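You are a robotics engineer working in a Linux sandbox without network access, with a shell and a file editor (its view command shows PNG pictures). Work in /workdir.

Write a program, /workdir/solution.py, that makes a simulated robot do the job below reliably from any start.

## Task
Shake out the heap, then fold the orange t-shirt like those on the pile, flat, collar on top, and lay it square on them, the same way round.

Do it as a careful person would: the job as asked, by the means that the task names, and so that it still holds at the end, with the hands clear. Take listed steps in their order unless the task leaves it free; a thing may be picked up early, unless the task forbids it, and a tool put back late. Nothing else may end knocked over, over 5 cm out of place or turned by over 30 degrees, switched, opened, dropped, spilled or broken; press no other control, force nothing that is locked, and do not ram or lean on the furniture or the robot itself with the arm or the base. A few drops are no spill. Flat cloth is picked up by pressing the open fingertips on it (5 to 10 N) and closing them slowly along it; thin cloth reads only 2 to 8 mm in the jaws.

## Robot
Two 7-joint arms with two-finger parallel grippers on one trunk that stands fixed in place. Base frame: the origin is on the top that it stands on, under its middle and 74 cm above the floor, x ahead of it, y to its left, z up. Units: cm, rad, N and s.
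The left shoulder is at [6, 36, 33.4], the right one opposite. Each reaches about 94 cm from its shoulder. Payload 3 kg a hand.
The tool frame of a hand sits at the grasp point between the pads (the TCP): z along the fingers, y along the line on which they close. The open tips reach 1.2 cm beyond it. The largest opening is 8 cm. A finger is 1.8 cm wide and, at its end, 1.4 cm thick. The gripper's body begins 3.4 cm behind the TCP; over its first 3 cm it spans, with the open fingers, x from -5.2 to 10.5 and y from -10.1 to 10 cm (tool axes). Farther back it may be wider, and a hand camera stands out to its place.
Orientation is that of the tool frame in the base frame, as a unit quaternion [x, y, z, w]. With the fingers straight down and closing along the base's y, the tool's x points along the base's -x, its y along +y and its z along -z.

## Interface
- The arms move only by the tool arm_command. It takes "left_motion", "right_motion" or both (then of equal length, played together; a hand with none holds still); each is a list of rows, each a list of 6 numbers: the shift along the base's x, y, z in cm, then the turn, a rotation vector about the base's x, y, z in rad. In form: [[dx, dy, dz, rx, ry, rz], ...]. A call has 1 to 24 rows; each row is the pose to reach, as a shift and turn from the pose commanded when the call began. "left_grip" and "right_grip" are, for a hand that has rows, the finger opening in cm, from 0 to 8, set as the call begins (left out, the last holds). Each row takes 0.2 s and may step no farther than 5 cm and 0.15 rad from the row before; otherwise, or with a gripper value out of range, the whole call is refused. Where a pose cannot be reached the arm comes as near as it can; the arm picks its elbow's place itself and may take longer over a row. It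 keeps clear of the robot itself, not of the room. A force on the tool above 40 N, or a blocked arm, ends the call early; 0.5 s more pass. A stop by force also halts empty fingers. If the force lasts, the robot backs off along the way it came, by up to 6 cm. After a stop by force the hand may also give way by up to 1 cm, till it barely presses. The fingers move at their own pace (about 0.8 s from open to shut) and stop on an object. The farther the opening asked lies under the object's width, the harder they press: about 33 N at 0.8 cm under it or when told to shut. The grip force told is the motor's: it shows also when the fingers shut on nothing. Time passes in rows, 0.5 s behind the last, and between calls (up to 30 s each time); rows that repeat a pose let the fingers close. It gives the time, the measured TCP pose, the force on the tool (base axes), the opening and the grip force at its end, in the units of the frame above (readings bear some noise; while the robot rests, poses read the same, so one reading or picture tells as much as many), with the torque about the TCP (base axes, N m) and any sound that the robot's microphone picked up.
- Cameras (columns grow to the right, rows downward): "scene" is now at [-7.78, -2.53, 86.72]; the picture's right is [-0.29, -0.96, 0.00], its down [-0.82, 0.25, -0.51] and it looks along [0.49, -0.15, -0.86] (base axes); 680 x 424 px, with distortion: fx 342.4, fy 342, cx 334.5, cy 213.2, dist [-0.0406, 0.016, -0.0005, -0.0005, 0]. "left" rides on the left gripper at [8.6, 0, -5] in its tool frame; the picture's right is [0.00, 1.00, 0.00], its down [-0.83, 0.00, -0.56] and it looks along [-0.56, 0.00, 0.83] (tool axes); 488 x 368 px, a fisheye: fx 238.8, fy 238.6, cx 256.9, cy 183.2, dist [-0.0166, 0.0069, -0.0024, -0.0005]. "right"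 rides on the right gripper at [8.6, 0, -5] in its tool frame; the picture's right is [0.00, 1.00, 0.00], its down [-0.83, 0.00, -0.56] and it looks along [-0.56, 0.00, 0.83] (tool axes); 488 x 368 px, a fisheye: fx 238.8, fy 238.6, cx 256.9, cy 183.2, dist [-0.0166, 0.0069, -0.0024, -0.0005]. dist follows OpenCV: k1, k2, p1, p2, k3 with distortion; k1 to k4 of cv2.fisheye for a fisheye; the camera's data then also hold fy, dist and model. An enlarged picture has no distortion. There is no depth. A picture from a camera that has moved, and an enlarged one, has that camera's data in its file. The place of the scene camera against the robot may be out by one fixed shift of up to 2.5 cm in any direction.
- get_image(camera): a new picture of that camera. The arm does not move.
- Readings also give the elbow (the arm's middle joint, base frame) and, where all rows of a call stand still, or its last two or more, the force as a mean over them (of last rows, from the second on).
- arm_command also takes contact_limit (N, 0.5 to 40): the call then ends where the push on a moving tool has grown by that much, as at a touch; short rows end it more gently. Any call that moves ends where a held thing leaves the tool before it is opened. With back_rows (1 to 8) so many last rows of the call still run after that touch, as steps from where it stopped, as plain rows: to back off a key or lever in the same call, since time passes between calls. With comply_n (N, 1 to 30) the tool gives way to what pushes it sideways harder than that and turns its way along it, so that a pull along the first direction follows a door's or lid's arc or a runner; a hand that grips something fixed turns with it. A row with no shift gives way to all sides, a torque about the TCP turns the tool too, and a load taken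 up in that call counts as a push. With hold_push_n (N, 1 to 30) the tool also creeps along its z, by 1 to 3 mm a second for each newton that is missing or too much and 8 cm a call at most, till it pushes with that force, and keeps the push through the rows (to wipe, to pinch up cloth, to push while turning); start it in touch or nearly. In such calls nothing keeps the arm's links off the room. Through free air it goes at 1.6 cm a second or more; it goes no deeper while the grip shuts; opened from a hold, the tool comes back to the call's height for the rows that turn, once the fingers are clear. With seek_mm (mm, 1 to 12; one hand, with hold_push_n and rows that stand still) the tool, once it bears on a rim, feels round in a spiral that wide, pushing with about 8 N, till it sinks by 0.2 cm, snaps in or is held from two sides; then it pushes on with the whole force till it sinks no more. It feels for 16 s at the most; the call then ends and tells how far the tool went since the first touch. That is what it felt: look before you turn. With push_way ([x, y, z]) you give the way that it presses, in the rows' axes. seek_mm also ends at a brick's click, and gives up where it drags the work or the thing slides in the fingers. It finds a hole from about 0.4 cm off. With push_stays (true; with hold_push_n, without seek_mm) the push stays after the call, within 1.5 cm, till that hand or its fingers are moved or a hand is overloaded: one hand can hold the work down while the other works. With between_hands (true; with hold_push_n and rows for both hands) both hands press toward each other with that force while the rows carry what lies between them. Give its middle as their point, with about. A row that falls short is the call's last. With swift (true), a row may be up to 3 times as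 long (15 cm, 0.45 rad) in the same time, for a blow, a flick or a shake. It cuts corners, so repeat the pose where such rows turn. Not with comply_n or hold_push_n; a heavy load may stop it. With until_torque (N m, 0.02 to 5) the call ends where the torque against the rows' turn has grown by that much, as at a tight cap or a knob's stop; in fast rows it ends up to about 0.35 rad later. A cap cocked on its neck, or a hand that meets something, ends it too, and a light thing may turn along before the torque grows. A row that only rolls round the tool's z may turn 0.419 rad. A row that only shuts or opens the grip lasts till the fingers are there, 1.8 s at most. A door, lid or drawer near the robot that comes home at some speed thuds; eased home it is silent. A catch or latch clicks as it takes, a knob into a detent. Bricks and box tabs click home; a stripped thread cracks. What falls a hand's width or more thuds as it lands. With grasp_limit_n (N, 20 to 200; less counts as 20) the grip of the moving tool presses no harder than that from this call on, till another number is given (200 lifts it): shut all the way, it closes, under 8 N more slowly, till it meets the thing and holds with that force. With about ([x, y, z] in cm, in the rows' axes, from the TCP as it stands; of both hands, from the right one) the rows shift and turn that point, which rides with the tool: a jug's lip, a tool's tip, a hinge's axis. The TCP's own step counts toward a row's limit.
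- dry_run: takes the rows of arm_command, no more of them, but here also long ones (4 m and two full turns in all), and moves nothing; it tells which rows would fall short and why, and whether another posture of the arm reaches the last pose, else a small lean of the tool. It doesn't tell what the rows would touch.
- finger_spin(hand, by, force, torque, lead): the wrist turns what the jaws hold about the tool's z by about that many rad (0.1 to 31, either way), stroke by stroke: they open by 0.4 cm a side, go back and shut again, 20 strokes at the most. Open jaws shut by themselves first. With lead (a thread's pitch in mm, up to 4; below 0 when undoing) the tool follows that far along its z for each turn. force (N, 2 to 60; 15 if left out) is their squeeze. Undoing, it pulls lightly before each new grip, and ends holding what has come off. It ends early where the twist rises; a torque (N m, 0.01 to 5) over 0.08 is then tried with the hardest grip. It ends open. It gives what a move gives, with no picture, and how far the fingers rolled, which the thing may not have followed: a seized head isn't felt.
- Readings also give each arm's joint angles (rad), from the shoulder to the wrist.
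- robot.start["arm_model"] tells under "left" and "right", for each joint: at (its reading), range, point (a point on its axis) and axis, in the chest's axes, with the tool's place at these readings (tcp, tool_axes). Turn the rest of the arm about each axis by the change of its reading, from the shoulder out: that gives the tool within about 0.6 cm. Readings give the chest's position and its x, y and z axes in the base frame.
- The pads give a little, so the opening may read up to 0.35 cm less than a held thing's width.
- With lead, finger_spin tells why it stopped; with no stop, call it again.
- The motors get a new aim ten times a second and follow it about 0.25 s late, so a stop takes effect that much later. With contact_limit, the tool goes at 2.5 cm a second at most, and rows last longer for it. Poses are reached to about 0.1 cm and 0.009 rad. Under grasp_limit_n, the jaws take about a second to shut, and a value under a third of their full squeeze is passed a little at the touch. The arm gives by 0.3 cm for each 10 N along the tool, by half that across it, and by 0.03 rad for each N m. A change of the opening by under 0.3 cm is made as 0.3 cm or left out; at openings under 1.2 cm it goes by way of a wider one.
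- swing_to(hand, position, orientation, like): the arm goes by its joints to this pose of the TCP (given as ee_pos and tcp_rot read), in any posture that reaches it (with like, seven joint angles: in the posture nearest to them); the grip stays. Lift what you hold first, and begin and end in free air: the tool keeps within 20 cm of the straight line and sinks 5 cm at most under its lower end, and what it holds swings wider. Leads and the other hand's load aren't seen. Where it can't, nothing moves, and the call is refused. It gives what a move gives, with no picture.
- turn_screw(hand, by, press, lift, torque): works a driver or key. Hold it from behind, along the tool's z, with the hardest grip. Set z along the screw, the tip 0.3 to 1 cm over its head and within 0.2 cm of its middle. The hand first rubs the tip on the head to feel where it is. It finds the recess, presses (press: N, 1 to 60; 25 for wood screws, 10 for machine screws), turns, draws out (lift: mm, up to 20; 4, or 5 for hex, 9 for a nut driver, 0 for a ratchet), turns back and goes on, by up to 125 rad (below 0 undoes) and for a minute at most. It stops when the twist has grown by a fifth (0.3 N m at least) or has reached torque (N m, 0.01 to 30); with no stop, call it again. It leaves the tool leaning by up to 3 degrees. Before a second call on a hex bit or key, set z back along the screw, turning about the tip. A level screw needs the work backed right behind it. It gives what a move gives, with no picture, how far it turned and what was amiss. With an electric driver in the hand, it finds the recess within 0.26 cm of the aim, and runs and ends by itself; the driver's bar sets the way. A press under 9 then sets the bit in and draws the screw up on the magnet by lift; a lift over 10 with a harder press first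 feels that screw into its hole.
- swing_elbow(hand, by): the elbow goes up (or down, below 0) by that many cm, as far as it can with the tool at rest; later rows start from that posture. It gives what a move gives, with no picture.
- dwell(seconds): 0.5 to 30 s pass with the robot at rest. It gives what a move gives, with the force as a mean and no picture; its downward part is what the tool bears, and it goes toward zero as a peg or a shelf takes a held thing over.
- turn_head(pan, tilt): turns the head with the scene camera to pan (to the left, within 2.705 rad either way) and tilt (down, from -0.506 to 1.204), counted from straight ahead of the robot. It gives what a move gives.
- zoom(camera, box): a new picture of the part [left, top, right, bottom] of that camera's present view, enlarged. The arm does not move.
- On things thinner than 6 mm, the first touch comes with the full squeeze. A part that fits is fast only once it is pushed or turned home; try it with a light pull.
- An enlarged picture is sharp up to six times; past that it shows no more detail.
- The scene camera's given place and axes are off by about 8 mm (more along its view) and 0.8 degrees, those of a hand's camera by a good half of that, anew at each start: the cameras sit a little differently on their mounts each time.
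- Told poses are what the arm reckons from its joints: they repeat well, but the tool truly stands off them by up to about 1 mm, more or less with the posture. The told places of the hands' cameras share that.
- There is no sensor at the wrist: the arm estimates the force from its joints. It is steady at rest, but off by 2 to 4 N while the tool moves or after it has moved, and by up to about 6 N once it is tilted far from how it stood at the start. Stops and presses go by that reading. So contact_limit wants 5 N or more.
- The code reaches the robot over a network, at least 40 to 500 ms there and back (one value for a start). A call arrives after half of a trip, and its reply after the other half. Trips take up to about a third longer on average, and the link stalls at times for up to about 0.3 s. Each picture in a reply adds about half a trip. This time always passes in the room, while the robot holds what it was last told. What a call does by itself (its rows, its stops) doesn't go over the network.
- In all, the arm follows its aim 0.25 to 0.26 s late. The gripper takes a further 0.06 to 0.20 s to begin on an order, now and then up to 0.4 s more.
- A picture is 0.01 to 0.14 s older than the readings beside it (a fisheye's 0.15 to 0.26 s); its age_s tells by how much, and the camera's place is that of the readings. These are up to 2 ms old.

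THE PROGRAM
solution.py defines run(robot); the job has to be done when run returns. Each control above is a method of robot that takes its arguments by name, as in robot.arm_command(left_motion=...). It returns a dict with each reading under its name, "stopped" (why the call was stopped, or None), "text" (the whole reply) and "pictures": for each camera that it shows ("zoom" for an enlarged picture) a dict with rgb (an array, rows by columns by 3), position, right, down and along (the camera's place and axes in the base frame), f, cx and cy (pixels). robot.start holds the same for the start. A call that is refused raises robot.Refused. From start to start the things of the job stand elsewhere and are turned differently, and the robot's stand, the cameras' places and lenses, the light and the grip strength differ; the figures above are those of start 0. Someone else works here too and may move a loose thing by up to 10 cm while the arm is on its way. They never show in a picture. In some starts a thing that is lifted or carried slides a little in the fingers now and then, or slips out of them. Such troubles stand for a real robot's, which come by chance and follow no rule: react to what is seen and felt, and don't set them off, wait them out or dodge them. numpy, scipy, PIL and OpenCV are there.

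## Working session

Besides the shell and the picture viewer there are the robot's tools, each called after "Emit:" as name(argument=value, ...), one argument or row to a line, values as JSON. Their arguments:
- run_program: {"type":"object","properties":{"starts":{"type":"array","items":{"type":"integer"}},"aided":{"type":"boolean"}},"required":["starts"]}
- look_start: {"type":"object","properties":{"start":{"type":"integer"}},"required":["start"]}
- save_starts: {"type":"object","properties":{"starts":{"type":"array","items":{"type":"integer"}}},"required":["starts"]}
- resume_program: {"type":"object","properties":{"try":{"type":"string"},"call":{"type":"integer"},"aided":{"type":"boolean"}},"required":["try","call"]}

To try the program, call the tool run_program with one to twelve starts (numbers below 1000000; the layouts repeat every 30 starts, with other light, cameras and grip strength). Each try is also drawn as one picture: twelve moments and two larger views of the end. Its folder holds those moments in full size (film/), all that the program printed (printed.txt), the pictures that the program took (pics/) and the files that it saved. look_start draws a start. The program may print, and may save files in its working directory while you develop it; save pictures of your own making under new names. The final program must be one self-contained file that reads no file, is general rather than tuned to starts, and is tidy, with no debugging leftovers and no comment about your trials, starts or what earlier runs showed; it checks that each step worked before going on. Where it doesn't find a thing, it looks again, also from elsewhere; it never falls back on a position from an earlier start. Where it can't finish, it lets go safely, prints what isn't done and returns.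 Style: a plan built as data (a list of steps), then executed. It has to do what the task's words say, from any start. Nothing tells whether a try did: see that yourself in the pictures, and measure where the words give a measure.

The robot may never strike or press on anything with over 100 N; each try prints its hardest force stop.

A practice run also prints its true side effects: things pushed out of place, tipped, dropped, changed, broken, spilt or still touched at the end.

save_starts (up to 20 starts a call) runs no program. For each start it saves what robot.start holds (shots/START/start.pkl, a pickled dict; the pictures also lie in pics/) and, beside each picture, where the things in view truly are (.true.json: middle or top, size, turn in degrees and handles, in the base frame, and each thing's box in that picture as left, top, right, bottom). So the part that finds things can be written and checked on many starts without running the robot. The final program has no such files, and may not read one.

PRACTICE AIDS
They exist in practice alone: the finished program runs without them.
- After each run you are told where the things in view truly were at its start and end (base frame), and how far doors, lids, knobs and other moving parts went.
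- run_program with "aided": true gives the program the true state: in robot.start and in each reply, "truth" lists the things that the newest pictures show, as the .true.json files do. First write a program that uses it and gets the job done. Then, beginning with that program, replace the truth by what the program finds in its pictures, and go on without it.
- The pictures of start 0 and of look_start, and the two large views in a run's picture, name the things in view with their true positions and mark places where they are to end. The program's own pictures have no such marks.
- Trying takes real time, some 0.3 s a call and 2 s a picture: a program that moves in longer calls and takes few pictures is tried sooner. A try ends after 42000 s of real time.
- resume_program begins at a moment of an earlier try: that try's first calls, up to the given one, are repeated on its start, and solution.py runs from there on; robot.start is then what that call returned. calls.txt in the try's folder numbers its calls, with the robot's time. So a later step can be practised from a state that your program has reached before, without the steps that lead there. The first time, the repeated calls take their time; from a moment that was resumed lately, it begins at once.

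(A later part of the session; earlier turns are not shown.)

```bash
cd /workdir/w; sed -n 1,440p job.py
```

```text
# ---------------------------------------------------------------- grips

BITE = 1.3
GAP = 14.2
YAWS = {"left": (-155, 25), "right": (-25, 155)}


class Grip:
    """A pinch that lies `depth` inside the outline's point `tip`; `out` is the way out of the cloth."""

    def __init__(self, tip, out, depth=2.2, slack=0.3, pads=None, opening=4.0):
        self.tip, self.out, self.depth, self.slack = tip, unit(out), depth, slack
        self.pads, self.opening = pads, opening
        self.yaw, self.lean, self.tilt, self.thick = 0.0, 0.0, 0.0, 0.0
        self.above, self.wary = 14.0, 0.0

    @property
    def xy(self):
        return self.tip - self.depth * self.out

    def taken_by(self, hand, yaw, lean=0.0):
        """This grip with a yaw and the comfortable lean nearest to the given one, or None."""
        grip = copy.copy(self)
        for grip.lean in sorted(range(-26, 20, 2), key=lambda a: abs(a - lean)):
            grip.yaw = yaw
            if comfortable(hand, grip.xy, 1.5, grip.lean * direction(yaw)):
                return grip
        return None

    def pose(self, height):
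        """The hand's pose with the fingertips that high over the cloth."""
        z = 1.5 + self.thick + 0.8 * abs(np.sin(np.radians(self.lean))) + height
        return pose(self.xy, z, self.yaw, self.lean * direction(self.yaw) - self.tilt * self.out)

    def fingers(self):
        return self.xy + np.outer((1, -1), direction(self.yaw + 90)) * (self.opening / 2 + 0.7)

    def caught(self):
        """The spot of the cloth that comes to lie at the shut fingertips."""
        closing = direction(self.yaw + 90)
        return self.xy - 0.4 * self.opening * closing * np.sign(closing @ self.out)


def arms_apart(left, right):
    """How far the two arms keep from each other, seen from above, with their hands at these places."""
    t = np.linspace(0, 1, 25)[:, None]
    a = SHOULDER["left"][:2] * (1 - t) + left * t
    b = SHOULDER["right"][:2] * (1 - t) + right * t
    return norm(a[:, None] - b).min()


def line_angle(left, right):
    return -90 + wrap(heading(right - left) + 90)


def as_pair(left, right):
    """The two grips as the hands would take them, or None if they can't."""
    angle = line_angle(left.xy, right.xy)
    if abs(angle + 90) > 105 or arms_apart(left.xy, right.xy) < 13:
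        return None
    pair = {}
    for hand, grip, turn in (("left", left, 0), ("right", right, 180)):
        turns = (0, 20, -20, 40, -40, 60, -60) if grip.pads is None else (wrap(grip.pads - angle, 180),)
        ways = (grip.taken_by(hand, float(np.clip(angle + turn + more, *YAWS[hand]))) for more in turns)
        pair[hand] = next(filter(None, ways), None)
    return pair if all(pair.values()) else None


def wide(middle, z, angle, span):
    """Both hands `span` apart, the right one toward `angle` from the left, their cameras outward."""
    half = direction(angle) * span / 2
    return {"left": reaching("left", middle - half, z, angle), "right": reaching("right", middle + half, z, angle + 180)}


def tight(middle, z, angle, lean=(0.0, 0.0), apart=(11, 11), splay=0, span=GAP + 0.6):
    """Both hands close together, their wrists leaning apart, and further as far as the arms need."""
    way, aside = direction(angle), direction(angle + 90)
    found = []
    for shared in range(-12, 13, 4):
        cost, poses = 2 * abs(shared), {}
        for hand, side, away in zip(HANDS, (-1, 1), apart):
            xy, leant = middle + side * way * span / 2, lean + (shared - away * side) * way - side * splay * aside
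            fitting = [more for more in range(-48, 49, 4) if comfortable(hand, xy, z, leant + more * aside, 2.5)]
            more = min(fitting, key=abs, default=0)
            cost += abs(more) if fitting else 100
            poses[hand] = pose(xy, z, angle + 90 * (side + 1), leant + more * aside)
        found.append((cost, poses))
    return min(found, key=lambda option: option[0])[1]


def parted(poses, way):
    """Poses of a close pair of hands, slid apart along this way, each toward its own side."""
    way = way * np.sign(way[1])
    slide = np.clip(-8 - (poses["left"][1] + poses["right"][1]) / 2, -12, 12)
    return {h: reaching(h, p[:2] + (slide + (12 if h == "left" else -12)) * way, p[2] + 3, p[3]) for h, p in poses.items()}


def arc(rope, turn, lands, high=0.85):
    """Distance past the crease and height of a hand that has turned a flap of this length over by `turn`."""
    past = -rope * np.cos(np.radians(turn)) + (1.1 if turn == 180 else 0.8 if turn > 90 else 0)
    return past, max(1.5 + (lands - 1.5) * min(turn / 90, 1), 1.4 + high * rope * np.sin(np.radians(turn)))


# ---------------------------------------------------------------- what is measured

HANG = np.array([44.0, -13.0])


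class Hanging:
    """The shirt between the raised hands, from a picture of the scene camera."""

    Z, Y = np.meshgrid(np.arange(44.5, -2, -1 / RES), np.arange(32, -32, -1 / RES), indexing="ij")
    SPOTS = np.dstack([np.full(Z.shape, HANG[0]), HANG[1] + Y, Z])

    def __init__(self, cam, span, left_limit):
        rgb, seen = sample(cam, self.SPOTS)
        cloth = main_patch(orange(rgb, 0.27) & seen & (self.Y < min(24, left_limit - HANG[1])))
        pale = cv2.morphologyEx(1 - warmth(rgb)[0], cv2.MORPH_TOPHAT, disc(1.5))
        marks = (pale > 0.14) & grow(cloth, -1.25) & (self.Z < 39)
        self.shows_front = marks.sum() > 18 * RES ** 2
        self.by_side = 27 < span < 39.5 and cloth.sum() > 31.5 * span * RES ** 2
        self.hem_leftward = 0.0
        if self.by_side:
            depths = np.where(cloth, 46 - self.Z, 0).max(0)
            cuff = self.Y[cloth & (self.Z < self.Z[cloth].min() + 4)].mean()
            lower_edge = np.stack([self.Y[0], depths], -1)[depths > 20]
            armpits = [self.dip(lower_edge[side * (lower_edge[:, 0] - cuff) >= 0]) for side in (1, -1)]
            chest = self.Y[marks].mean() if self.shows_front else 0.0
            self.hem_leftward = armpits[0] - armpits[1] - 0.5 * cuff - 0.7 * chest
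        show("face", np.where(marks[..., None], np.uint8((255, 0, 255)), rgb), cloth)
        log("HANG fill %.1f print %.0f hem_leftward %.1f" % (cloth.sum() / span / RES ** 2, marks.sum() / RES ** 2, self.hem_leftward), self.by_side)

    @staticmethod
    def dip(edge):
        """How far a stretch of the lower edge stays behind its convex hull."""
        if len(edge) < 5:
            return 0.0
        hull = cv2.convexHull(np.float32(np.vstack([edge, edge[[0, -1]] * (1, 0)])))
        return max(cv2.pointPolygonTest(hull, (float(y), float(depth)), True) for y, depth in edge)


class Box:
    """The rectangle about a folded shirt; `way` is its axis nearest to the given way."""

    def __init__(self, view, way):
        along = np.roll(view.outline, 12, 0) - view.outline
        angle = np.degrees(np.angle(np.exp(4j * np.arctan2(along[:, 1], along[:, 0])).sum())) / 4
        self.angle = heading(way) + wrap(angle - heading(way), 90)
        self.across, self.way = self.axes = np.array([direction(self.angle - 90), direction(self.angle)])
        low, high = np.percentile(view.points @ self.axes.T, [4, 96], axis=0)
        self.middle = (low + high) / 2 @ self.axes
        self.width, self.length = self.size = (high - low) / 0.92
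        self.fill = view.area / self.size.prod()
        self.jut = self.overhang(view)
        self.corners = self.middle + np.array([(1, 1), (1, -1), (-1, -1), (-1, 1)]) * self.size / 2 @ self.axes  #dbg

    def overhang(self, view):
        """How far the cloth in a view reaches past this rectangle, across it and along it."""
        return np.abs((view.points - self.middle) @ self.axes.T).max(0) - self.size / 2


class Pile(Box):
    """The top of the pile from two pictures; `way` runs from its collar to its fold."""

    REGION = (GRID[..., 1] > 8) & (GRID[..., 0] > 12) & (GRID[..., 0] < 56)

    def __init__(self, cams, heights):
        patch = grow(View(cams[:1], self.REGION, 4.0).mask, -2.5)
        if patch.sum() < 60 * RES ** 2:
            raise Trouble("the pile is not in sight")
        spots = GRID[patch][None]

        def detail(cam, z):
            blue = sample(cam, np.dstack([spots, np.full(spots.shape[:2], z)]))[0][0, :, 2].astype(float)
            return (blue - blue.mean()) / (blue.std() + 1e-9)

        self.z = max(np.arange(*heights, 0.25), key=lambda z: (detail(cams[0], z) * detail(cams[1], z)).mean())
        self.view = view = View(cams, self.REGION, self.z - 0.5)
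        way = np.linalg.eigh(np.cov(view.points.T))[1][:, 1]
        toward_fold = view.marks.mean(0) - view.centre if len(view.marks) else np.array([1.0, 0.0])
        super().__init__(view, way * np.sign(way @ toward_fold))
        log("pile", self.middle.round(1), self.z, "%.1f x %.1f way %.0f print %.1f fill %.2f jut" % (self.width, self.length, self.angle, len(view.marks) / RES ** 2, self.fill), self.jut.round(1))
        show("pile", view.rgb, view.mask, [], [self.corners])

    def is_plausible(self):
        return 15 < self.width < 22 and 19 < self.length < 26 and self.fill > 0.95 and len(self.view.marks) > 0


# ---------------------------------------------------------------- the job

SURVEY = {"left": pose((35, 2), 42, -90), "right": pose((36, -30), 42, 90)}
ASIDE = {"left": pose((42, 30), 30, -90), "right": pose((42, -55), 30, 90)}
NEAR, FAR = 1, -1
HEM_SPOT, CUFF_U = np.array([12.3, 1.4]), 22.3

# Two grips to lift the shirt by. Where they hold one side: the hand at the hem, and the u of the other's spot.
Hold = namedtuple("Hold", "merit grips hem_hand sleeve_u", defaults=(None, CUFF_U))


class Job:
    def __init__(self, robot):
        self.robot, self.rig = robot, Rig(robot)
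        self.holding = set()
        self.failed = []
        self.pile = self.view = self.laid = self.held_line = self.swapped_u = None
        self.face_down = False

    def seconds(self):
        return self.rig.state["t"] - self.robot.start["t"]

    # ---- small moves

    def go(self, *legs, **options):
        stopped = self.rig.move(*legs, **options)
        self.check_hold()
        if stopped:
            raise Trouble(stopped)

    def check_hold(self):
        lost = {h for h in self.holding if self.rig.width(h) < 0.08}
        self.holding -= lost
        if lost:
            raise Trouble("the cloth slipped from the fingers")

    def let_go(self, sweeps, opening=4.0):
        """Opens the fingers, and gives the legs that draw them off along their sweeps and up."""
        rig = self.rig
        self.holding.clear()
        rig.still(HANDS, 1, grip=opening)
        swept = {h: rig.shifted(h, np.r_[sweeps[h], 0.3]) for h in HANDS}
        return [{h: reaching(h, p[:2], p[2] + rise, p[3], p[4:]) for h, p in swept.items()} for rise in (0, 9)]

    def recover(self):
        """Puts down over the table whatever is still held, and frees the hands."""
        rig = self.rig
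        if self.holding:
            hand = sorted(self.holding)[0]
            other = OTHER[hand]
            rig.move({hand: reaching(hand, rig.at[hand][:2], 48, rig.at[hand][3], rig.at[hand][4:]),
                      other: reaching(other, rig.at[other][:2], 44, rig.at[other][3], rig.at[other][4:])}, grip={other: 5})
            rig.move({hand: reaching(hand, (42, -24 if hand == "left" else -2), 48, INWARD[hand]), other: ASIDE[other]},
                     {hand: reaching(hand, (38, -2 if hand == "left" else -24), 6, INWARD[hand])})
            self.holding.clear()
            self.laid = self.held_line = None
        rig.still(HANDS, 1, grip=5)
        rig.move({h: reaching(h, rig.at[h][:2], max(rig.at[h][2], 16), rig.at[h][3], rig.at[h][4:]) for h in HANDS})
        self.view = None

    def try_to(self, action, *args):
        try:
            action(*args)
        except Trouble as trouble:
            print(f"Setback: {trouble}.")
            log("TROUBLE", trouble)
            self.recover()

    def to_survey(self, *before):
        rig = self.rig
        if before:
            rig.move(*before)
        for _ in range(2):
            for h in HANDS:
                if norm(rig.at[h] - SURVEY[h]) > 1:
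                    rig.swing(h, SURVEY[h])
        if any(norm(rig.at[h] - SURVEY[h]) > 1 for h in HANDS):
            rig.move(SURVEY)
            rig.straighten(HANDS)

    def survey(self, *before, z=0.4):
        self.to_survey(*before)
        self.view = View([self.rig.picture(h) for h in HANDS], self.region, z)
        if self.view.area < 60:
            self.go(ASIDE)
            self.view = View([self.rig.picture("scene")], self.region, z)
            self.to_survey()
        if self.view.area < 60:
            raise Trouble("the shirt is not in sight")
        return self.view

    def on_table(self, xy, margin=2.2):
        return xy[0] < self.far - margin and xy[1] > self.side + margin

    def hover(self, grips):
        return {h: reaching(h, g.xy, g.above + g.thick, g.yaw, (g.lean + g.wary) * direction(g.yaw)) for h, g in grips.items()}

    def aim(self, hand, grip, flat):
        """Corrects a grip by a close picture, so that it lies on the table with a finger on the cloth."""
        close = View([self.rig.picture(hand)], self.region, 0.4 + grip.thick)
        tip = close.extreme(grip.tip, grip.out, grip.slack, 3.5)
        show("close", close.rgb, close.mask, [grip.tip] + ([] if tip is None else [tip]))
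        log("  aim", hand, None if tip is None else (tip - grip.tip).round(1), "%.2f" % close.differs(self.view, grip.tip))
        if tip is None or (flat and close.differs(self.view, grip.tip) > 0.45):
            raise Trouble("the cloth is no longer where it was")
        grip.tip = tip if grip.slack < 1 else grip.tip + grip.out * ((tip - grip.tip) @ grip.out)
        while not (self.on_table(grip.xy) and read(close.mask | ~close.known, grip.fingers()).any()):
            grip.depth += 0.25
            if grip.depth > 8:
                raise Trouble("a grip lies off the table")

    def catch(self, grips):
        """Presses the open fingers on the cloth and shuts them."""
        self.go(*({h: g.pose(height) for h, g in grips.items()} for height in (3.5, 1.1, 0.3)))
        self.rig.still(grips, min(3 + int(3 * max(g.thick for g in grips.values())), 24), hold_push_n=7)
        self.rig.still(grips, 1, grip=0, hold_push_n=7)
        self.holding |= {h for h in grips if self.rig.width(h) > 0.1}
        log("PINCH", {h: (g.xy.round(1).tolist(), round(float(g.depth), 1), round(g.yaw), g.lean, self.rig.width(h)) for h, g in grips.items()})

    def pinch(self, grips, *before, flat=True):
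        """Looks closely at each grip's place and takes the cloth there, deeper in where it is missed."""
        todo = dict(grips)
        for _ in range(3):
            self.go(*before, self.hover(todo), grip={h: g.opening for h, g in todo.items()})
            if not any(g.wary for g in grips.values()):
                self.rig.straighten(todo, 0.4)
            for h, g in todo.items():
                self.aim(h, g, flat)
            self.catch(todo)
            todo, before, flat = {h: g for h, g in todo.items() if h not in self.holding}, (), False
            if not todo:
                return
            for g in todo.values():
                g.depth += 0.5
        raise Trouble("the fingers did not catch the cloth")

    # ---- finding things

    def find_table(self):
        self.to_survey()
        self.robot.turn_head(pan=-0.1, tilt=0.85)
        self.scene = self.rig.picture("scene")
        self.far, self.side = table_edges(self.rig.picture("right"))

    def pile_pictures(self, y=25, z=40):
        cams = []
        for x in (36, 50):
            self.go({"left": pose((x, y), z, -90, (0, 20))})
            cams.append(self.rig.picture("left"))
        return cams

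    def find_pile(self):
        """Measures the pile, from other places if need be, and lays out the room to work in beside it."""
        self.to_survey()
        for vantage in ((25, 40), (34, 46), (16, 46)):
            try:
                pile = Pile(self.pile_pictures(*vantage), (1.0, 12.0))
            except Trouble:
                continue
            if pile.is_plausible():
                self.pile = pile
                break
        if self.pile is None:
            raise Trouble("the pile is not in sight")
        self.pile_side = self.pile.view.outline[:, 1].min()
        self.left_end = float(np.clip(self.pile_side - 7.5, 7, 12))
        table = (GRID[..., 0] < self.far + 0.3) & (GRID[..., 0] > 10) & (GRID[..., 1] > self.side + 0.3)
        self.region = table & (GRID[..., 1] < 24) & ~grow(self.pile.view.mask, 3.0)
        log("table %.1f %.1f left_end %.1f" % (self.far, self.side, self.left_end))

    # ---- shaking out

    def single_grip(self, view, hands, merit):
        """The best of the outline's tips that one of these hands can pinch, the pads along the tip."""
        tips = view.corners() + [(p, view.around(p)[1], 0.0) for p in view.outline[::12]]
        for point, out, _ in sorted(tips, key=lambda tip: -merit(*tip)):
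            for hand in hands:
                yaw = INWARD[hand] + np.clip(wrap(heading(out) - INWARD[hand], 180), -75, 75)
                grip = Grip(point, out, 1.9).taken_by(hand, yaw)
                if grip and self.on_table(point, 1) and not self.has_failed([grip]):
                    return hand, grip
        raise Trouble("no tip of the cloth is in reach")

    def has_failed(self, grips):
        return any(len(spots) == len(grips) and norm(spots - [g.tip for g in grips]).max() < 4 for spots in self.failed)

    def attempt(self, grips, *before, **options):
        """Pinches, and remembers the places for as long as that has not led anywhere."""
        self.failed.append(np.array([g.tip for g in grips.values()]))
        self.pinch(grips, *before, **options)

    def shake_out(self):
        """Shakes the shirt from one hand, trails its lowest tip on the table and takes that with the other."""
        rig, view = self.rig, self.survey()
        hand, grip = self.single_grip(view, ("right", "left"), lambda p, out, sharp: norm(p - view.centre) + 5 * sharp)
        other = OTHER[hand]
        show("heap", view.rgb, view.mask, [grip.xy])
        self.attempt({hand: grip}, {**self.hover({hand: grip}), other: ASIDE[other]}, flat=False)
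        way = np.array([0.0, 1.0 if hand == "left" else -1.0])
        start = np.array([43.0, -29.0 if hand == "left" else 10.0])

        def along(cm, z):
            return {hand: reaching(hand, start + cm * way, z, INWARD[hand])}

        self.go({hand: rig.shifted(hand, (0, 0, 10))}, along(0, 56))
        self.go(*(along(0, z) for z in (42, 56, 42, 56)), step=14.5, swift=True)
        self.go(along(0, 49), along(27, 37), {**along(49, 17), other: pose(start + 9 * way, 30, INWARD[other])})
        self.view = view = View([rig.picture(other)], self.region)
        if view.area < 20:
            raise Trouble("the trailing end is not in sight")
        _, grip = self.single_grip(view, [other], lambda p, out, sharp: -p @ way + 5 * sharp)
        show("trail", view.rgb, view.mask, [grip.xy])
        self.pinch({other: grip}, flat=False)
        self.lift()
        self.go(*(wide(HANG + (dx, 0), 46, -90, self.span) for dx in (0, 9, -5, 9, 0)), step=14.5, swift=True)
        self.lay(Hold(0, None))

    # ---- holding with both hands

    @staticmethod
    def raising(left, right):
        """The legs that raise the shirt from these two places till it hangs free."""
        angle, start = line_angle(left, right), (left + right)[:2] / 2
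        return [wide(start + (HANG - start) * t, 14 + 32 * t, angle + (-90 - angle) * t,
                     norm(right - left) if t else norm((right - left)[:2])) for t in (0, 0.33, 0.67, 1)]

    def lift(self):
        """Raises the shirt between the hands and draws its upper edge taut."""
        rig = self.rig
        span = norm(rig.tcp("right") - rig.tcp("left"))
        self.go(*self.raising(rig.tcp("left"), rig.tcp("right")))
        if max(rig.askew(h) for h in HANDS) > 0.5:
            self.go(wide(HANG, 46, -90, min(span, 24)))
            rig.straighten(HANDS, 0.3)
            self.go(wide(HANG, 46, -90, span))
        rig.move(wide(HANG, 46, -90, min(span + 24, 56)), step=1.0, contact_limit=6)
        self.check_hold()
        self.span = norm(rig.tcp("right") - rig.tcp("left")) - 1.5
        log("TAUT %.1f" % self.span)

    def look_at_hanging(self):
        return Hanging(self.rig.closeup(self.scene, Hanging.SPOTS[::20, ::20]), self.span, self.pile_side - 4)

    def draw_in(self, ends, inward):
        """The legs that lower the shirt beyond the far edge and draw it in against `inward`, nearly to `ends`."""
        middle, span = (ends["left"] + ends["right"]) / 2, norm(ends["right"] - ends["left"])
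        angle = line_angle(ends["left"], ends["right"])
        beyond = middle + inward * (self.far + 4 - min(p[0] for p in ends.values())) / inward[0]
        return [wide(np.array([self.far + 7, beyond[1]]), 38, -90, span), wide(beyond, 7, angle, span),
                wide(middle + 14 * inward, 5, angle, span)], angle

    def lay(self, hold):
```

```bash
cd /workdir/w; sed -n 441,860p job.py; cat tail.py
```

```text
        """Lays the hanging shirt on the table: folded at the held edge if that is one of its sides."""
        hanging = self.look_at_hanging()
        self.failed, self.face_down = [], hanging.shows_front
        hem_hand = "left" if hanging.hem_leftward + {"left": 4, "right": -4, None: 0}[hold.hem_hand] > 0 else "right"
        sleeve_u = hold.sleeve_u if hem_hand == hold.hem_hand else CUFF_U
        log("LAY", hanging.by_side, hem_hand, hold.hem_hand, "u %.1f" % sleeve_u, "front" if self.face_down else "back")
        if not hanging.by_side:
            self.lay_flat()
        elif hem_hand == "left":
            self.lay_by_side(sleeve_u)
        else:
            self.lay_to_swap(sleeve_u)

    def lay_flat(self):
        span = min(self.span, 48)
        y = max(-14 - span / 2, self.side + 4)
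        right = np.array([6 + np.sqrt(max(24.5 ** 2 - (y + 36) ** 2, 14 ** 2)), y])
        ends = {"right": right, "left": right - span * direction(-79)}
        legs, angle = self.draw_in(ends, direction(0))
        middle = (ends["left"] + ends["right"]) / 2
        self.go(*legs, wide(middle, 10, angle, span), wide(middle, 2.8, angle, span))
        self.held_line, self.laid = (ends["left"], ends["right"]), None
        self.survey(*self.let_go({h: (0, 0) for h in HANDS}))

    def lay_to_swap(self, sleeve_u):
        """Puts the held side down pointing away from the robot, so that each hand can take the other's end."""
        span = min(self.span - 2, 29)
        middle = np.array([self.far - 4.5 - span / 2, 1.0])
        self.go(wide(middle + (6, -18), 42, -50, span), wide(middle + (2, -15), 22, -20, span),
                wide(middle + (0, -11), 7, -5, span), wide(middle, 2.8, 0, span))
        self.held_line, self.laid = (self.rig.at["left"][:2], self.rig.at["right"][:2]), None
        self.survey(*self.let_go({h: (0, 0) for h in HANDS}))
        self.swapped_u = sleeve_u

    # ---- folding

    def crease(self, v):
        """How far from the shirt's middle a side is folded, at this distance from the hem."""
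        return self.pile.width / 2 - 0.8 + 0.022 * v

    def fold_side(self, shape, side, held, turns):
        """The legs that turn a side over. `held` gives for each hand its spot of the shirt, its crease,
        and its height and tilt at the end. A long flap stops short, or it would drag its crease along."""
        legs = []
        for turn in turns:
            leg = {}
            for h, ((u, v), crease, lands, tilt) in held.items():
                short = (0.3 + 0.38 * (u - HEM_SPOT[0])) * np.clip(turn / 90 - 1, 0, 1)
                past, z = arc(u - short - crease, turn, lands)
                leg[h] = reaching(h, shape.place((side * (crease - past), v)), z, self.rig.at[h][3],
                                  side * shape.axes[0] * tilt * turn / 180)
            legs.append(leg)
        return legs

    def lay_by_side(self, sleeve_u):
        """Draws the shirt, held by a hem corner and a sleeve, onto the table and folds that side over."""
        shape = Shape((self.far - 23.0, self.left_end - 21.0), -92.0)
        sleeve = HEM_SPOT + (4.0, np.sqrt((self.span - 0.7) ** 2 - 4.0 ** 2))
        ends = {"left": shape.place(HEM_SPOT), "right": shape.place(sleeve)}
        legs, angle = self.draw_in(ends, direction(-8))
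        self.go(*legs, {"left": reaching("left", shape.place(HEM_SPOT - (1.5, 0)), 4.5, angle),
                        "right": reaching("right", shape.place((12.6, sleeve[1])), 0.9 * sleeve_u - 7.15, angle + 180)})
        held = {"left": (HEM_SPOT + (0, 0.6), self.crease(HEM_SPOT[1]), 2.9, 20),
                "right": ((sleeve_u, sleeve[1] - 1.2), self.crease(sleeve[1]), 3.4, 20)}
        self.go(*self.fold_side(shape, NEAR, held, (90, 130, 180)), step=3.0)
        self.laid, self.held_line = shape, (ends["left"], ends["right"])
        self.survey(*self.let_go({h: -3.5 * shape.axes[0] for h in HANDS}))

    def landmarks(self, view, shape, side):
        """Grips at the hem corner, the upper sleeve edge and the sleeve tip of a side, each with its flaw."""
        def way(u, v):
            return np.array([u * side, v]) @ shape.axes

        found = {}
        corner = shape.place(HEM * (side, 1))
        tip = view.extreme(corner, unit(way(1, -1)), 0.3, 8.0)
        if tip is not None:
            step = way(BITE, -1.7)
            square = norm(tip - corner) < 3 and view.around(tip)[1] @ unit(way(1, -1)) > 0.9
            grip = Grip(tip, step, norm(step), pads=shape.angle) if square else Grip(tip, view.around(tip)[1])
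            found["hem"] = grip, norm(tip - corner)
        cuff = shape.place(SLEEVE * (side, 1))
        tip = view.extreme(cuff, way(1, 0), 0.6, 7.0 if self.on_table(cuff, 0) else 14.0)
        if tip is not None:
            found["sleeve"] = Grip(tip, view.around(tip)[1]), norm(tip - cuff) * (1 if self.on_table(cuff, 0) else 0.4)
        out = unit(way(0.65, 0.76))
        for u in np.arange(21.5, 15, -1):
            spot = shape.place((side * u, np.interp(u, (SHOULDER_SEAM[0], SLEEVE[0]), (SHOULDER_SEAM[1], SLEEVE[1]))))
            tip = view.extreme(spot, out, 3.0, 3.5)
            if tip is not None and self.on_table(tip, 1.4) and view.around(tip)[1] @ out > 0.85:
                found["shoulder"] = Grip(tip, out, BITE, 3.0, heading(out) + 90), norm(tip - spot) + 0.5 * (21.5 - u)
                break
        return found

    def lies_face_down(self, view):
        return self.face_down and len(view.marks) < 0.3 * len(self.pile.view.marks)

    def fresh(self, *spots):
        """How far the farthest of these spots lies from the edge that was held last."""
        if not self.held_line:
            return 15.0
        left, right = self.held_line
        return max(abs(cross(unit(right - left), spot - left)) for spot in spots)

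    def pairs_by_shape(self, view, shape):
        """The holds on a shirt that lies mostly open."""
        sides = {side: self.landmarks(view, shape, side) for side in (1, -1) if not (self.laid and side == NEAR)}
        for marks in sides.values():
            for name, worth in (("shoulder", 11), ("sleeve", 9)):
                if name in marks and "hem" in marks:
                    (hem, flaw), (upper, other_flaw) = marks["hem"], marks[name]
                    for hem_hand, pair in (("left", as_pair(hem, upper)), ("right", as_pair(upper, hem))):
                        if pair:
                            left, right = pair["left"].xy, pair["right"].xy
                            keeps_face = (cross(right - left, shape.middle - left) > 0) == (hem_hand == "left")
                            merit = worth - 0.5 * (flaw + other_flaw) + 1.0 * (keeps_face == self.lies_face_down(view))
                            merit -= 2 * (hem_hand == "right")
                            merit -= 5 * (self.fresh(left, right) < 11)
                            u = abs(shape.own(upper.caught())[0]) if name == "shoulder" else CUFF_U
                            yield Hold(merit, pair, hem_hand, u)
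        hems = [marks["hem"] for marks in sides.values() if "hem" in marks]
        if len(hems) == 2:
            grips = [Grip(g.tip, g.out, 2.4) for g, _ in hems]
            for pair in filter(None, (as_pair(*grips), as_pair(*grips[::-1]))):
                yield Hold(4.5 - 0.3 * (hems[0][1] + hems[1][1]), pair)

    def pairs_by_tips(self, view):
        """Pairs of neighbouring tips of the outline, best where they lie far from the edge held last."""
        tips = [tip for tip in view.corners() if tip[0][0] < self.far + 0.5]
        for a, b in itertools.permutations(tips, 2):
            span = norm(a[0] - b[0])
            pair = as_pair(Grip(a[0], a[1]), Grip(b[0], b[1])) if 18 < span < 44 else None
            if pair:
                beside = cross(unit(b[0] - a[0]), view.points[::16] - a[0])
                cut_off = min((beside > 1).mean(), (beside < -1).mean())
                fresh = self.fresh(a[0], b[0])
                depth, place = view.notch(a[0], b[0])
                armpit = 2.5 < depth < 11 and abs(place - 0.5) > 0.1 and span > 23
                merit = 1.3 * (a[2] + b[2]) - 5 * cut_off + fresh / 12 - abs(span - 29) / 12 + 1.2 * armpit
                yield Hold(merit, pair)

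    def pairs_by_swap(self, view):
        """The two ends that were just put down, each for the other hand."""
        near, far = self.held_line
        tips = [view.extreme(spot, direction(deg), 0.3, 6.0) for spot, deg in ((far, 55), (near, 125))]
        if all(tip is not None for tip in tips):
            pair = as_pair(*(Grip(tip, view.around(tip)[1]) for tip in tips))
            if pair:
                yield Hold(8.5, pair, "left", self.swapped_u)

    def choose_hold(self, view, shape):
        holds = list(self.pairs_by_tips(view))
        if self.swapped_u:
            holds += self.pairs_by_swap(view)
        if view.area > 0.5 * AREA and shape.matched(view) > 62:
            holds += self.pairs_by_shape(view, shape)
        holds = [hold for hold in sorted(holds, key=lambda hold: -hold.merit) if not self.has_failed(hold.grips.values())]
        log("options", [(round(float(o[0]), 1), o[2], round(float(o[3]), 1)) for o in holds[:6]])
        for hold in holds[:6]:
            low = {h: g.pose(0) for h, g in hold.grips.items()}
            if self.rig.feasible(self.hover(hold.grips), low, *self.raising(low["left"][:3], low["right"][:3])[:2]):
                return hold
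        return None

    def near_edge(self, view, shape):
        """How far the folded side lies from the shirt's middle, at distances from the hem."""
        own = shape.own(view.points)
        vs = np.arange(3.0, 39.0, 3.5)
        return vs, np.array([own[abs(own[:, 1] - v) < 1.5, 0].max(initial=0) for v in vs])

    def side_is_folded(self, view, shape):
        """Whether the shirt lies face down, its near side folded in far enough and its far side smooth."""
        vs, edge = self.near_edge(view, shape)
        far_half = np.vstack([(-5, 1), HALF[:-1] * 0.95 + (0, 1), (-5, 39)]) * (FAR, 1)
        marks = self.landmarks(view, shape, FAR)
        off = edge - self.crease(vs)
        log("folded? face_down", self.lies_face_down(view), "print %.1f cover %.2f off" % (len(view.marks) / RES ** 2, shape.covered(view, far_half)), off.round(1), {k: round(float(m[1]), 1) for k, m in marks.items()})
        return (self.lies_face_down(view) and shape.covered(view, far_half) > 0.95 and np.abs(off).max() < 2.4
                and all(name in marks and marks[name][1] < 2.5 for name in ("hem", "shoulder")))

    def lift_and_lay(self, hold, flat):
        self.attempt(hold.grips, flat=flat)
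        self.lift()
        self.lay(hold)

    def spread(self):
        """Takes the shirt up again and again till it lies open, face down, with its near side folded."""
        best = stalls = 0
        while self.seconds() < GIVE_UP:
            view = self.view or self.survey()
            self.shape = shape = fit_shape(view, self.laid)
            share = view.area / AREA
            log("ROUND t=%.0f area %.2f matched %.0f spilt %.0f angle %.0f middle" % (self.rig.state["t"], share, shape.matched(view), shape.spilt(view), shape.angle), shape.middle.round(1), "laid", self.laid and self.laid.middle.round(1))
            show("survey", view.rgb, view.mask, [c[0] for c in view.corners()], [shape.place(PATTERN)])
            if self.laid and self.side_is_folded(view, shape):
                return
            if wall() > LIMIT: raise KeyboardInterrupt  #dbg
            if self.laid and shape.matched(view) < 70:
                self.laid, shape = None, fit_shape(view)
            stalls = 0 if share > min(best + 0.05, 0.68) else stalls + (not self.swapped_u)
            best = max(best, share)
            hold = self.choose_hold(view, shape) if share > 0.26 and stalls < 2 else None
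            self.swapped_u = None
            if not hold:
                break
            show("pair", view.rgb, view.mask, [g.xy for g in hold.grips.values()])
            self.try_to(self.lift_and_lay, hold, share > 0.6)
        raise Trouble("the shirt does not lie open")

    def fold_far_side(self):
        """Draws the shirt outward by its far side and folds that in, evening out the near side's error."""
        view, shape = self.view, self.shape
        self.laid = self.held_line = None
        marks = self.landmarks(view, shape, FAR)
        pair = as_pair(marks["hem"][0], marks["shoulder"][0])
        if not pair:
            raise Trouble("the far side is out of reach")
        near_line = np.polyfit(*self.near_edge(view, shape), 1)
        self.pinch(pair)
        outward, up = -shape.axes[0], shape.axes[1]
        shift = outward * np.clip(self.far - 12.2 - shape.middle[0], 3, 12)
        shift += up * np.clip(pair["left"].tip[1] + 8.5 - self.pile_side, 0, 3)
        held = {}
        for h, stretch, lands, tilt in (("left", -0.5, 3.0, 20), ("right", 1.0, 3.8, 6)):
            spot = shape.own(pair[h].caught()) * (FAR, 1) + (0, stretch)
            held[h] = spot, 1.5 * self.crease(spot[1]) - 0.5 * np.polyval(near_line, spot[1]), lands, tilt
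        self.shape = shape = Shape(shape.middle + shift, shape.angle)
        log("FAR", {h: (v[0].round(1).tolist(), round(float(v[1]), 1)) for h, v in held.items()}, shape.middle.round(1), shape.angle, near_line.round(3))
        drawn = {h: reaching(h, shape.place(held[h][0] * (FAR, 1)), 2.3, pair[h].yaw) for h in HANDS}
        self.go(drawn, *self.fold_side(shape, FAR, held, (45, 90, 130, 180)), step=2.6)
        self.box = Box(self.survey(*self.let_go({"left": -3.5 * outward, "right": 3.0 * up}), z=0.7), up)
        self.measured("strip")  #dbg

    def measured(self, name):  #dbg
        box = self.box  #dbg
        log("MEASURE", name, box.middle.round(1), "%.0f %.1f x %.1f fill %.2f jut" % (box.angle, box.width, box.length, box.fill), box.jut.round(1))
        show(name, self.view.rgb, self.view.mask, [], [box.corners])
        self.rig.closeup(self.scene, np.dstack([GRID, np.zeros(MAP_SHAPE)])[50:210:20, 170:430:20])  #dbg
#dbg
    def misfolded(self, length, slack):
        """What is amiss with the folded shirt on the table, if anything."""
        box = self.box
        if abs(box.width - self.pile.width) > 2.0 or abs(box.length - length) > slack:
            return f"it measures {box.width:.1f} by {box.length:.1f} cm"
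        if box.fill < 0.95 or (box.jut > (1.5, slack)).any():
            return "it is not square, or a part sticks out"
        return None

    def check_strip(self):
        return self.misfolded(LENGTH, 3.0)

    def check_packet(self):
        return self.misfolded(self.pile.length + 0.3, 2.0)

    def take_end(self, thick, tilt, opening):
        """Pinches both corners of the end opposite the collar, the far one with the left hand."""
        box, view = self.box, self.view
        angle = line_angle(np.zeros(2), box.across)
        end = view.points[(view.points - box.middle) @ box.way < 5 - box.length / 2]
        middle = box.middle - box.way * box.length / 2 + box.across * np.median((end - box.middle) @ box.across)
        pair = {}
        for hand, side in (("left", -1), ("right", 1)):
            grip = Grip(middle + side * box.across * GAP / 2, -box.way, BITE * opening / 4, 3.0, opening=opening)
            grip.thick, grip.tilt, grip.above, grip.wary = thick, tilt, 11.0, 8.0 * (hand == "left")
            pair[hand] = grip.taken_by(hand, angle + 90 * (side + 1), 12)
            if not pair[hand]:
                raise Trouble("the end of the shirt is out of reach")
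        self.go(parted(self.hover(pair), box.way))
        self.rig.straighten(HANDS)
        self.pinch(pair)
        return angle

    def hands_middle(self):
        return (self.rig.at["left"][:2] + self.rig.at["right"][:2]) / 2

    def fold_in_half(self):
        """Lays the hem over toward the collar, leaving the collar's part as long as the pile."""
        box = self.box
        angle = self.take_end(0.25, 2.5, 4.0)
        start, up = self.hands_middle(), box.way
        rope = min(box.length, LENGTH) - (self.pile.length + 0.5) - 3.7
        way_over = rope + arc(rope, 180, 5.0)[0]
        start = start - up * np.clip(min(way_over - 23 - start[1], self.pile_side - 3.0 - start[1]), 1, 7)
        end = start + way_over * up

        def over(high, apart, splay, fades):
            legs = [tight(self.hands_middle() - up, 3.5, angle), tight(start, 4.0, angle)]
            for turn in (30, 60, 90, 120, 150, 180):
                past, z = arc(rope, turn, 5.0, high)
                middle = start + (rope + past) * up
                crowded = np.clip(middle[1] / 15 + 1, 0, 1) if fades else 1
                legs.append(tight(middle, z, angle, apart=11 + crowded * (np.array(apart) - 11), splay=splay * crowded))
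            return legs

        styles = (((20, 11), 0, False), ((20, 20), 22, True), ((26, 16), 0, False))
        ways = [over(high, *style) for high in (0.75, 0.55) for style in styles]
        self.go(*next((legs for legs in ways if self.rig.feasible(*legs, step=3.6)), ways[3]), step=3.6)
        self.holding.clear()
        self.rig.still(HANDS, 1, grip=4)
        legs = [tight(end + s * up, z, angle) for s, z in ((3.2, 5.3), (2.5, 10), (-10, 16))]
        self.box = Box(self.survey(*legs, parted(legs[-1], up), z=1.2), up)
        self.measured("packet")  #dbg

    # ---- onto the pile

    def lay_on_pile(self):
        """Carries the packet hanging from its fold and lays it down from the collar on, which turns it over."""
        rig, box = self.rig, self.box
        self.find_pile()
        self.to_survey()
        pile, angle = self.pile, self.take_end(0.8, 5.0, 4.5)
        start, up, rope = self.hands_middle(), box.way, box.length + 0.5
        high, goal = pile.z + rope + 6, line_angle(np.zeros(2), pile.across)
        self.go(tight(start + 2 * up, 7, angle), tight(start + 8 * up, 18, angle),
                tight(np.array([40, start[1] + 8 * up[1]]), high, angle), tight(np.array([42.0, 4.0]), high, goal), step=3.0)
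        rig.closeup(self.scene, np.array([(42, y, z) for y in (-14, 22) for z in (4, 38)]))  #dbg

        def over(s, z, lean):
            return tight(pile.middle + s * pile.way, pile.z + z, goal, -lean * pile.way)

        edge = pile.length / 2
        self.go(over(3, rope + 5, 35), step=3.5)
        for inside, lean in itertools.product((-1.0, 0.5, 2.0, 3.5, 5.0, 7.0), (45, 65)):
            s = inside - edge
            legs = [over(s, rope + 3.5, lean), over(s, rope - 0.5, lean), over(s + 2.5, rope - 3.0, lean),
                    over(min(s + 12, 3), rope - 11, 45), over(edge - 4.3, 6.0, 40), over(edge - 1.8, 3.6, 40)]
            if rig.feasible(*legs):
                break
        log("PLACE", inside, lean)
        self.go(legs[0], step=3.0, rest=3)
        self.go(*legs[1:], step=2.2)
        legs = self.let_go({h: 3.0 * pile.way for h in HANDS}, 4.5)
        self.go(*legs, {"left": pose((46, 40), 30, -90, (0, 10)), "right": pose((46, 5), 32, 90)}, {"right": ASIDE["right"]})

    def check_stack(self):
        """What is amiss with the shirt on the pile, if anything."""
        pile = self.pile
        stack = Pile(self.pile_pictures(), (pile.z + 2, pile.z + 5))
        self.go({"left": pose((45, 2), 40, -90)})
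        self.final_picture(stack)  #dbg
        if len(stack.view.marks) < 0.4 * len(pile.view.marks):
            return "its front is not on top"
        shift = (stack.view.marks.mean(0) - pile.view.marks.mean(0)) @ pile.axes.T
        log("DONE print shift", shift.round(1), "overhang", pile.overhang(stack.view).round(1), "turn %.0f" % wrap(stack.angle - pile.angle))
        if (np.abs(shift) > (2.2, 2.8)).any() or (pile.overhang(stack.view) > 2.4).any():
            return "it is not square on the pile"
        return "a part sticks out" if (stack.jut > (1.5, 2.0)).any() else None

    def final_picture(self, stack):  #dbg
        self.robot.turn_head(pan=0.55, tilt=0.95)  #dbg
        self.rig.closeup(self.rig.picture("scene"), np.array([[*(self.pile.middle + d), 4] for d in ((18, 18), (-18, -18), (18, -18), (-18, 18))]))  #dbg
        log("FINAL", TRUTH, TRUTH_ALL)
        self.robot.turn_head(pan=-0.1, tilt=0.85)  #dbg
#dbg
    def take_back(self):
        """Fetches the shirt from on or beside the pile and puts it on the table."""
        pile = self.pile
        self.to_survey()
        if View([self.rig.picture(h) for h in HANDS], self.region).area > 150:
            return
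        beside = View(self.pile_pictures(), Pile.REGION & ~grow(pile.view.mask, 4.5), pile.z / 2)
        spot = beside.points[norm(beside.points - beside.centre).argmin()] if beside.area > 40 else pile.middle + 6 * pile.way
        grip = Grip(spot, pile.way, 0.0, opening=6.0).taken_by("left", heading(spot - SHOULDER["left"][:2]))
        if not grip:
            raise Trouble("the shirt is out of reach")
        grip.thick = pile.z + 4
        self.go(self.hover({"left": grip}), grip={"left": grip.opening})
        self.rig.straighten(["left"])
        self.catch({"left": grip})
        self.recover()


# ---------------------------------------------------------------- the plan

# `check` tells what is amiss after the action. After a setback, `undo` runs and the plan goes on from `again`.
Step = namedtuple("Step", "name action check again undo", defaults=(None, None, None))

PLAN = [
    Step("find the table", Job.find_table, again="find the table"),
    Step("find the pile", Job.find_pile, again="find the table"),
    Step("shake out the heap", Job.shake_out, again="shake out the heap"),
    Step("spread the shirt and fold one side in", Job.spread, again="find the pile"),
    Step("fold the other side in", Job.fold_far_side, Job.check_strip, "spread the shirt and fold one side in"),
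    Step("fold it in half", Job.fold_in_half, Job.check_packet, "shake out the heap"),
    Step("lay it on the pile", Job.lay_on_pile, Job.check_stack, "find the pile", Job.take_back),
]
LAST_FRESH_START, GIVE_UP, MOST_SETBACKS = 750, 1100, 15


def run(robot):
    job, names = Job(robot), [step.name for step in PLAN]
    index = setbacks = 0
    while index < len(PLAN):
        step = PLAN[index]
        log("STEP", step.name)
        try:
            step.action(job)
            flaw = step.check and step.check(job)
            if flaw and index < 6: log("FLAW", flaw); flaw = None  #dbg
            if flaw and job.seconds() < LAST_FRESH_START:
                raise Trouble(flaw)
            if flaw:
                print(f"Not neat after '{step.name}': {flaw}.")
            index += 1
        except Trouble as trouble:
            print(f"Setback at '{step.name}': {trouble}.")
            log("TROUBLE", trouble)
            job.recover()
            setbacks += 1
            if setbacks > MOST_SETBACKS or job.seconds() > GIVE_UP:
                print("Not done:", "; ".join(names[index:]))
                return
            if step.undo:
                job.try_to(step.undo, job)
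                job.survey(); show("back", job.view.rgb, job.view.mask); return  #dbg
            if wall() > LIMIT: raise KeyboardInterrupt  #dbg
            index = names.index(step.again)


_plain_run = run
def run(robot):
    try:
        _plain_run(robot)
    except KeyboardInterrupt:
        log("END time")
    except Exception:
        log(traceback.format_exc())
        print(traceback.format_exc()[-300:])
    print("wall %.0f" % wall())
```

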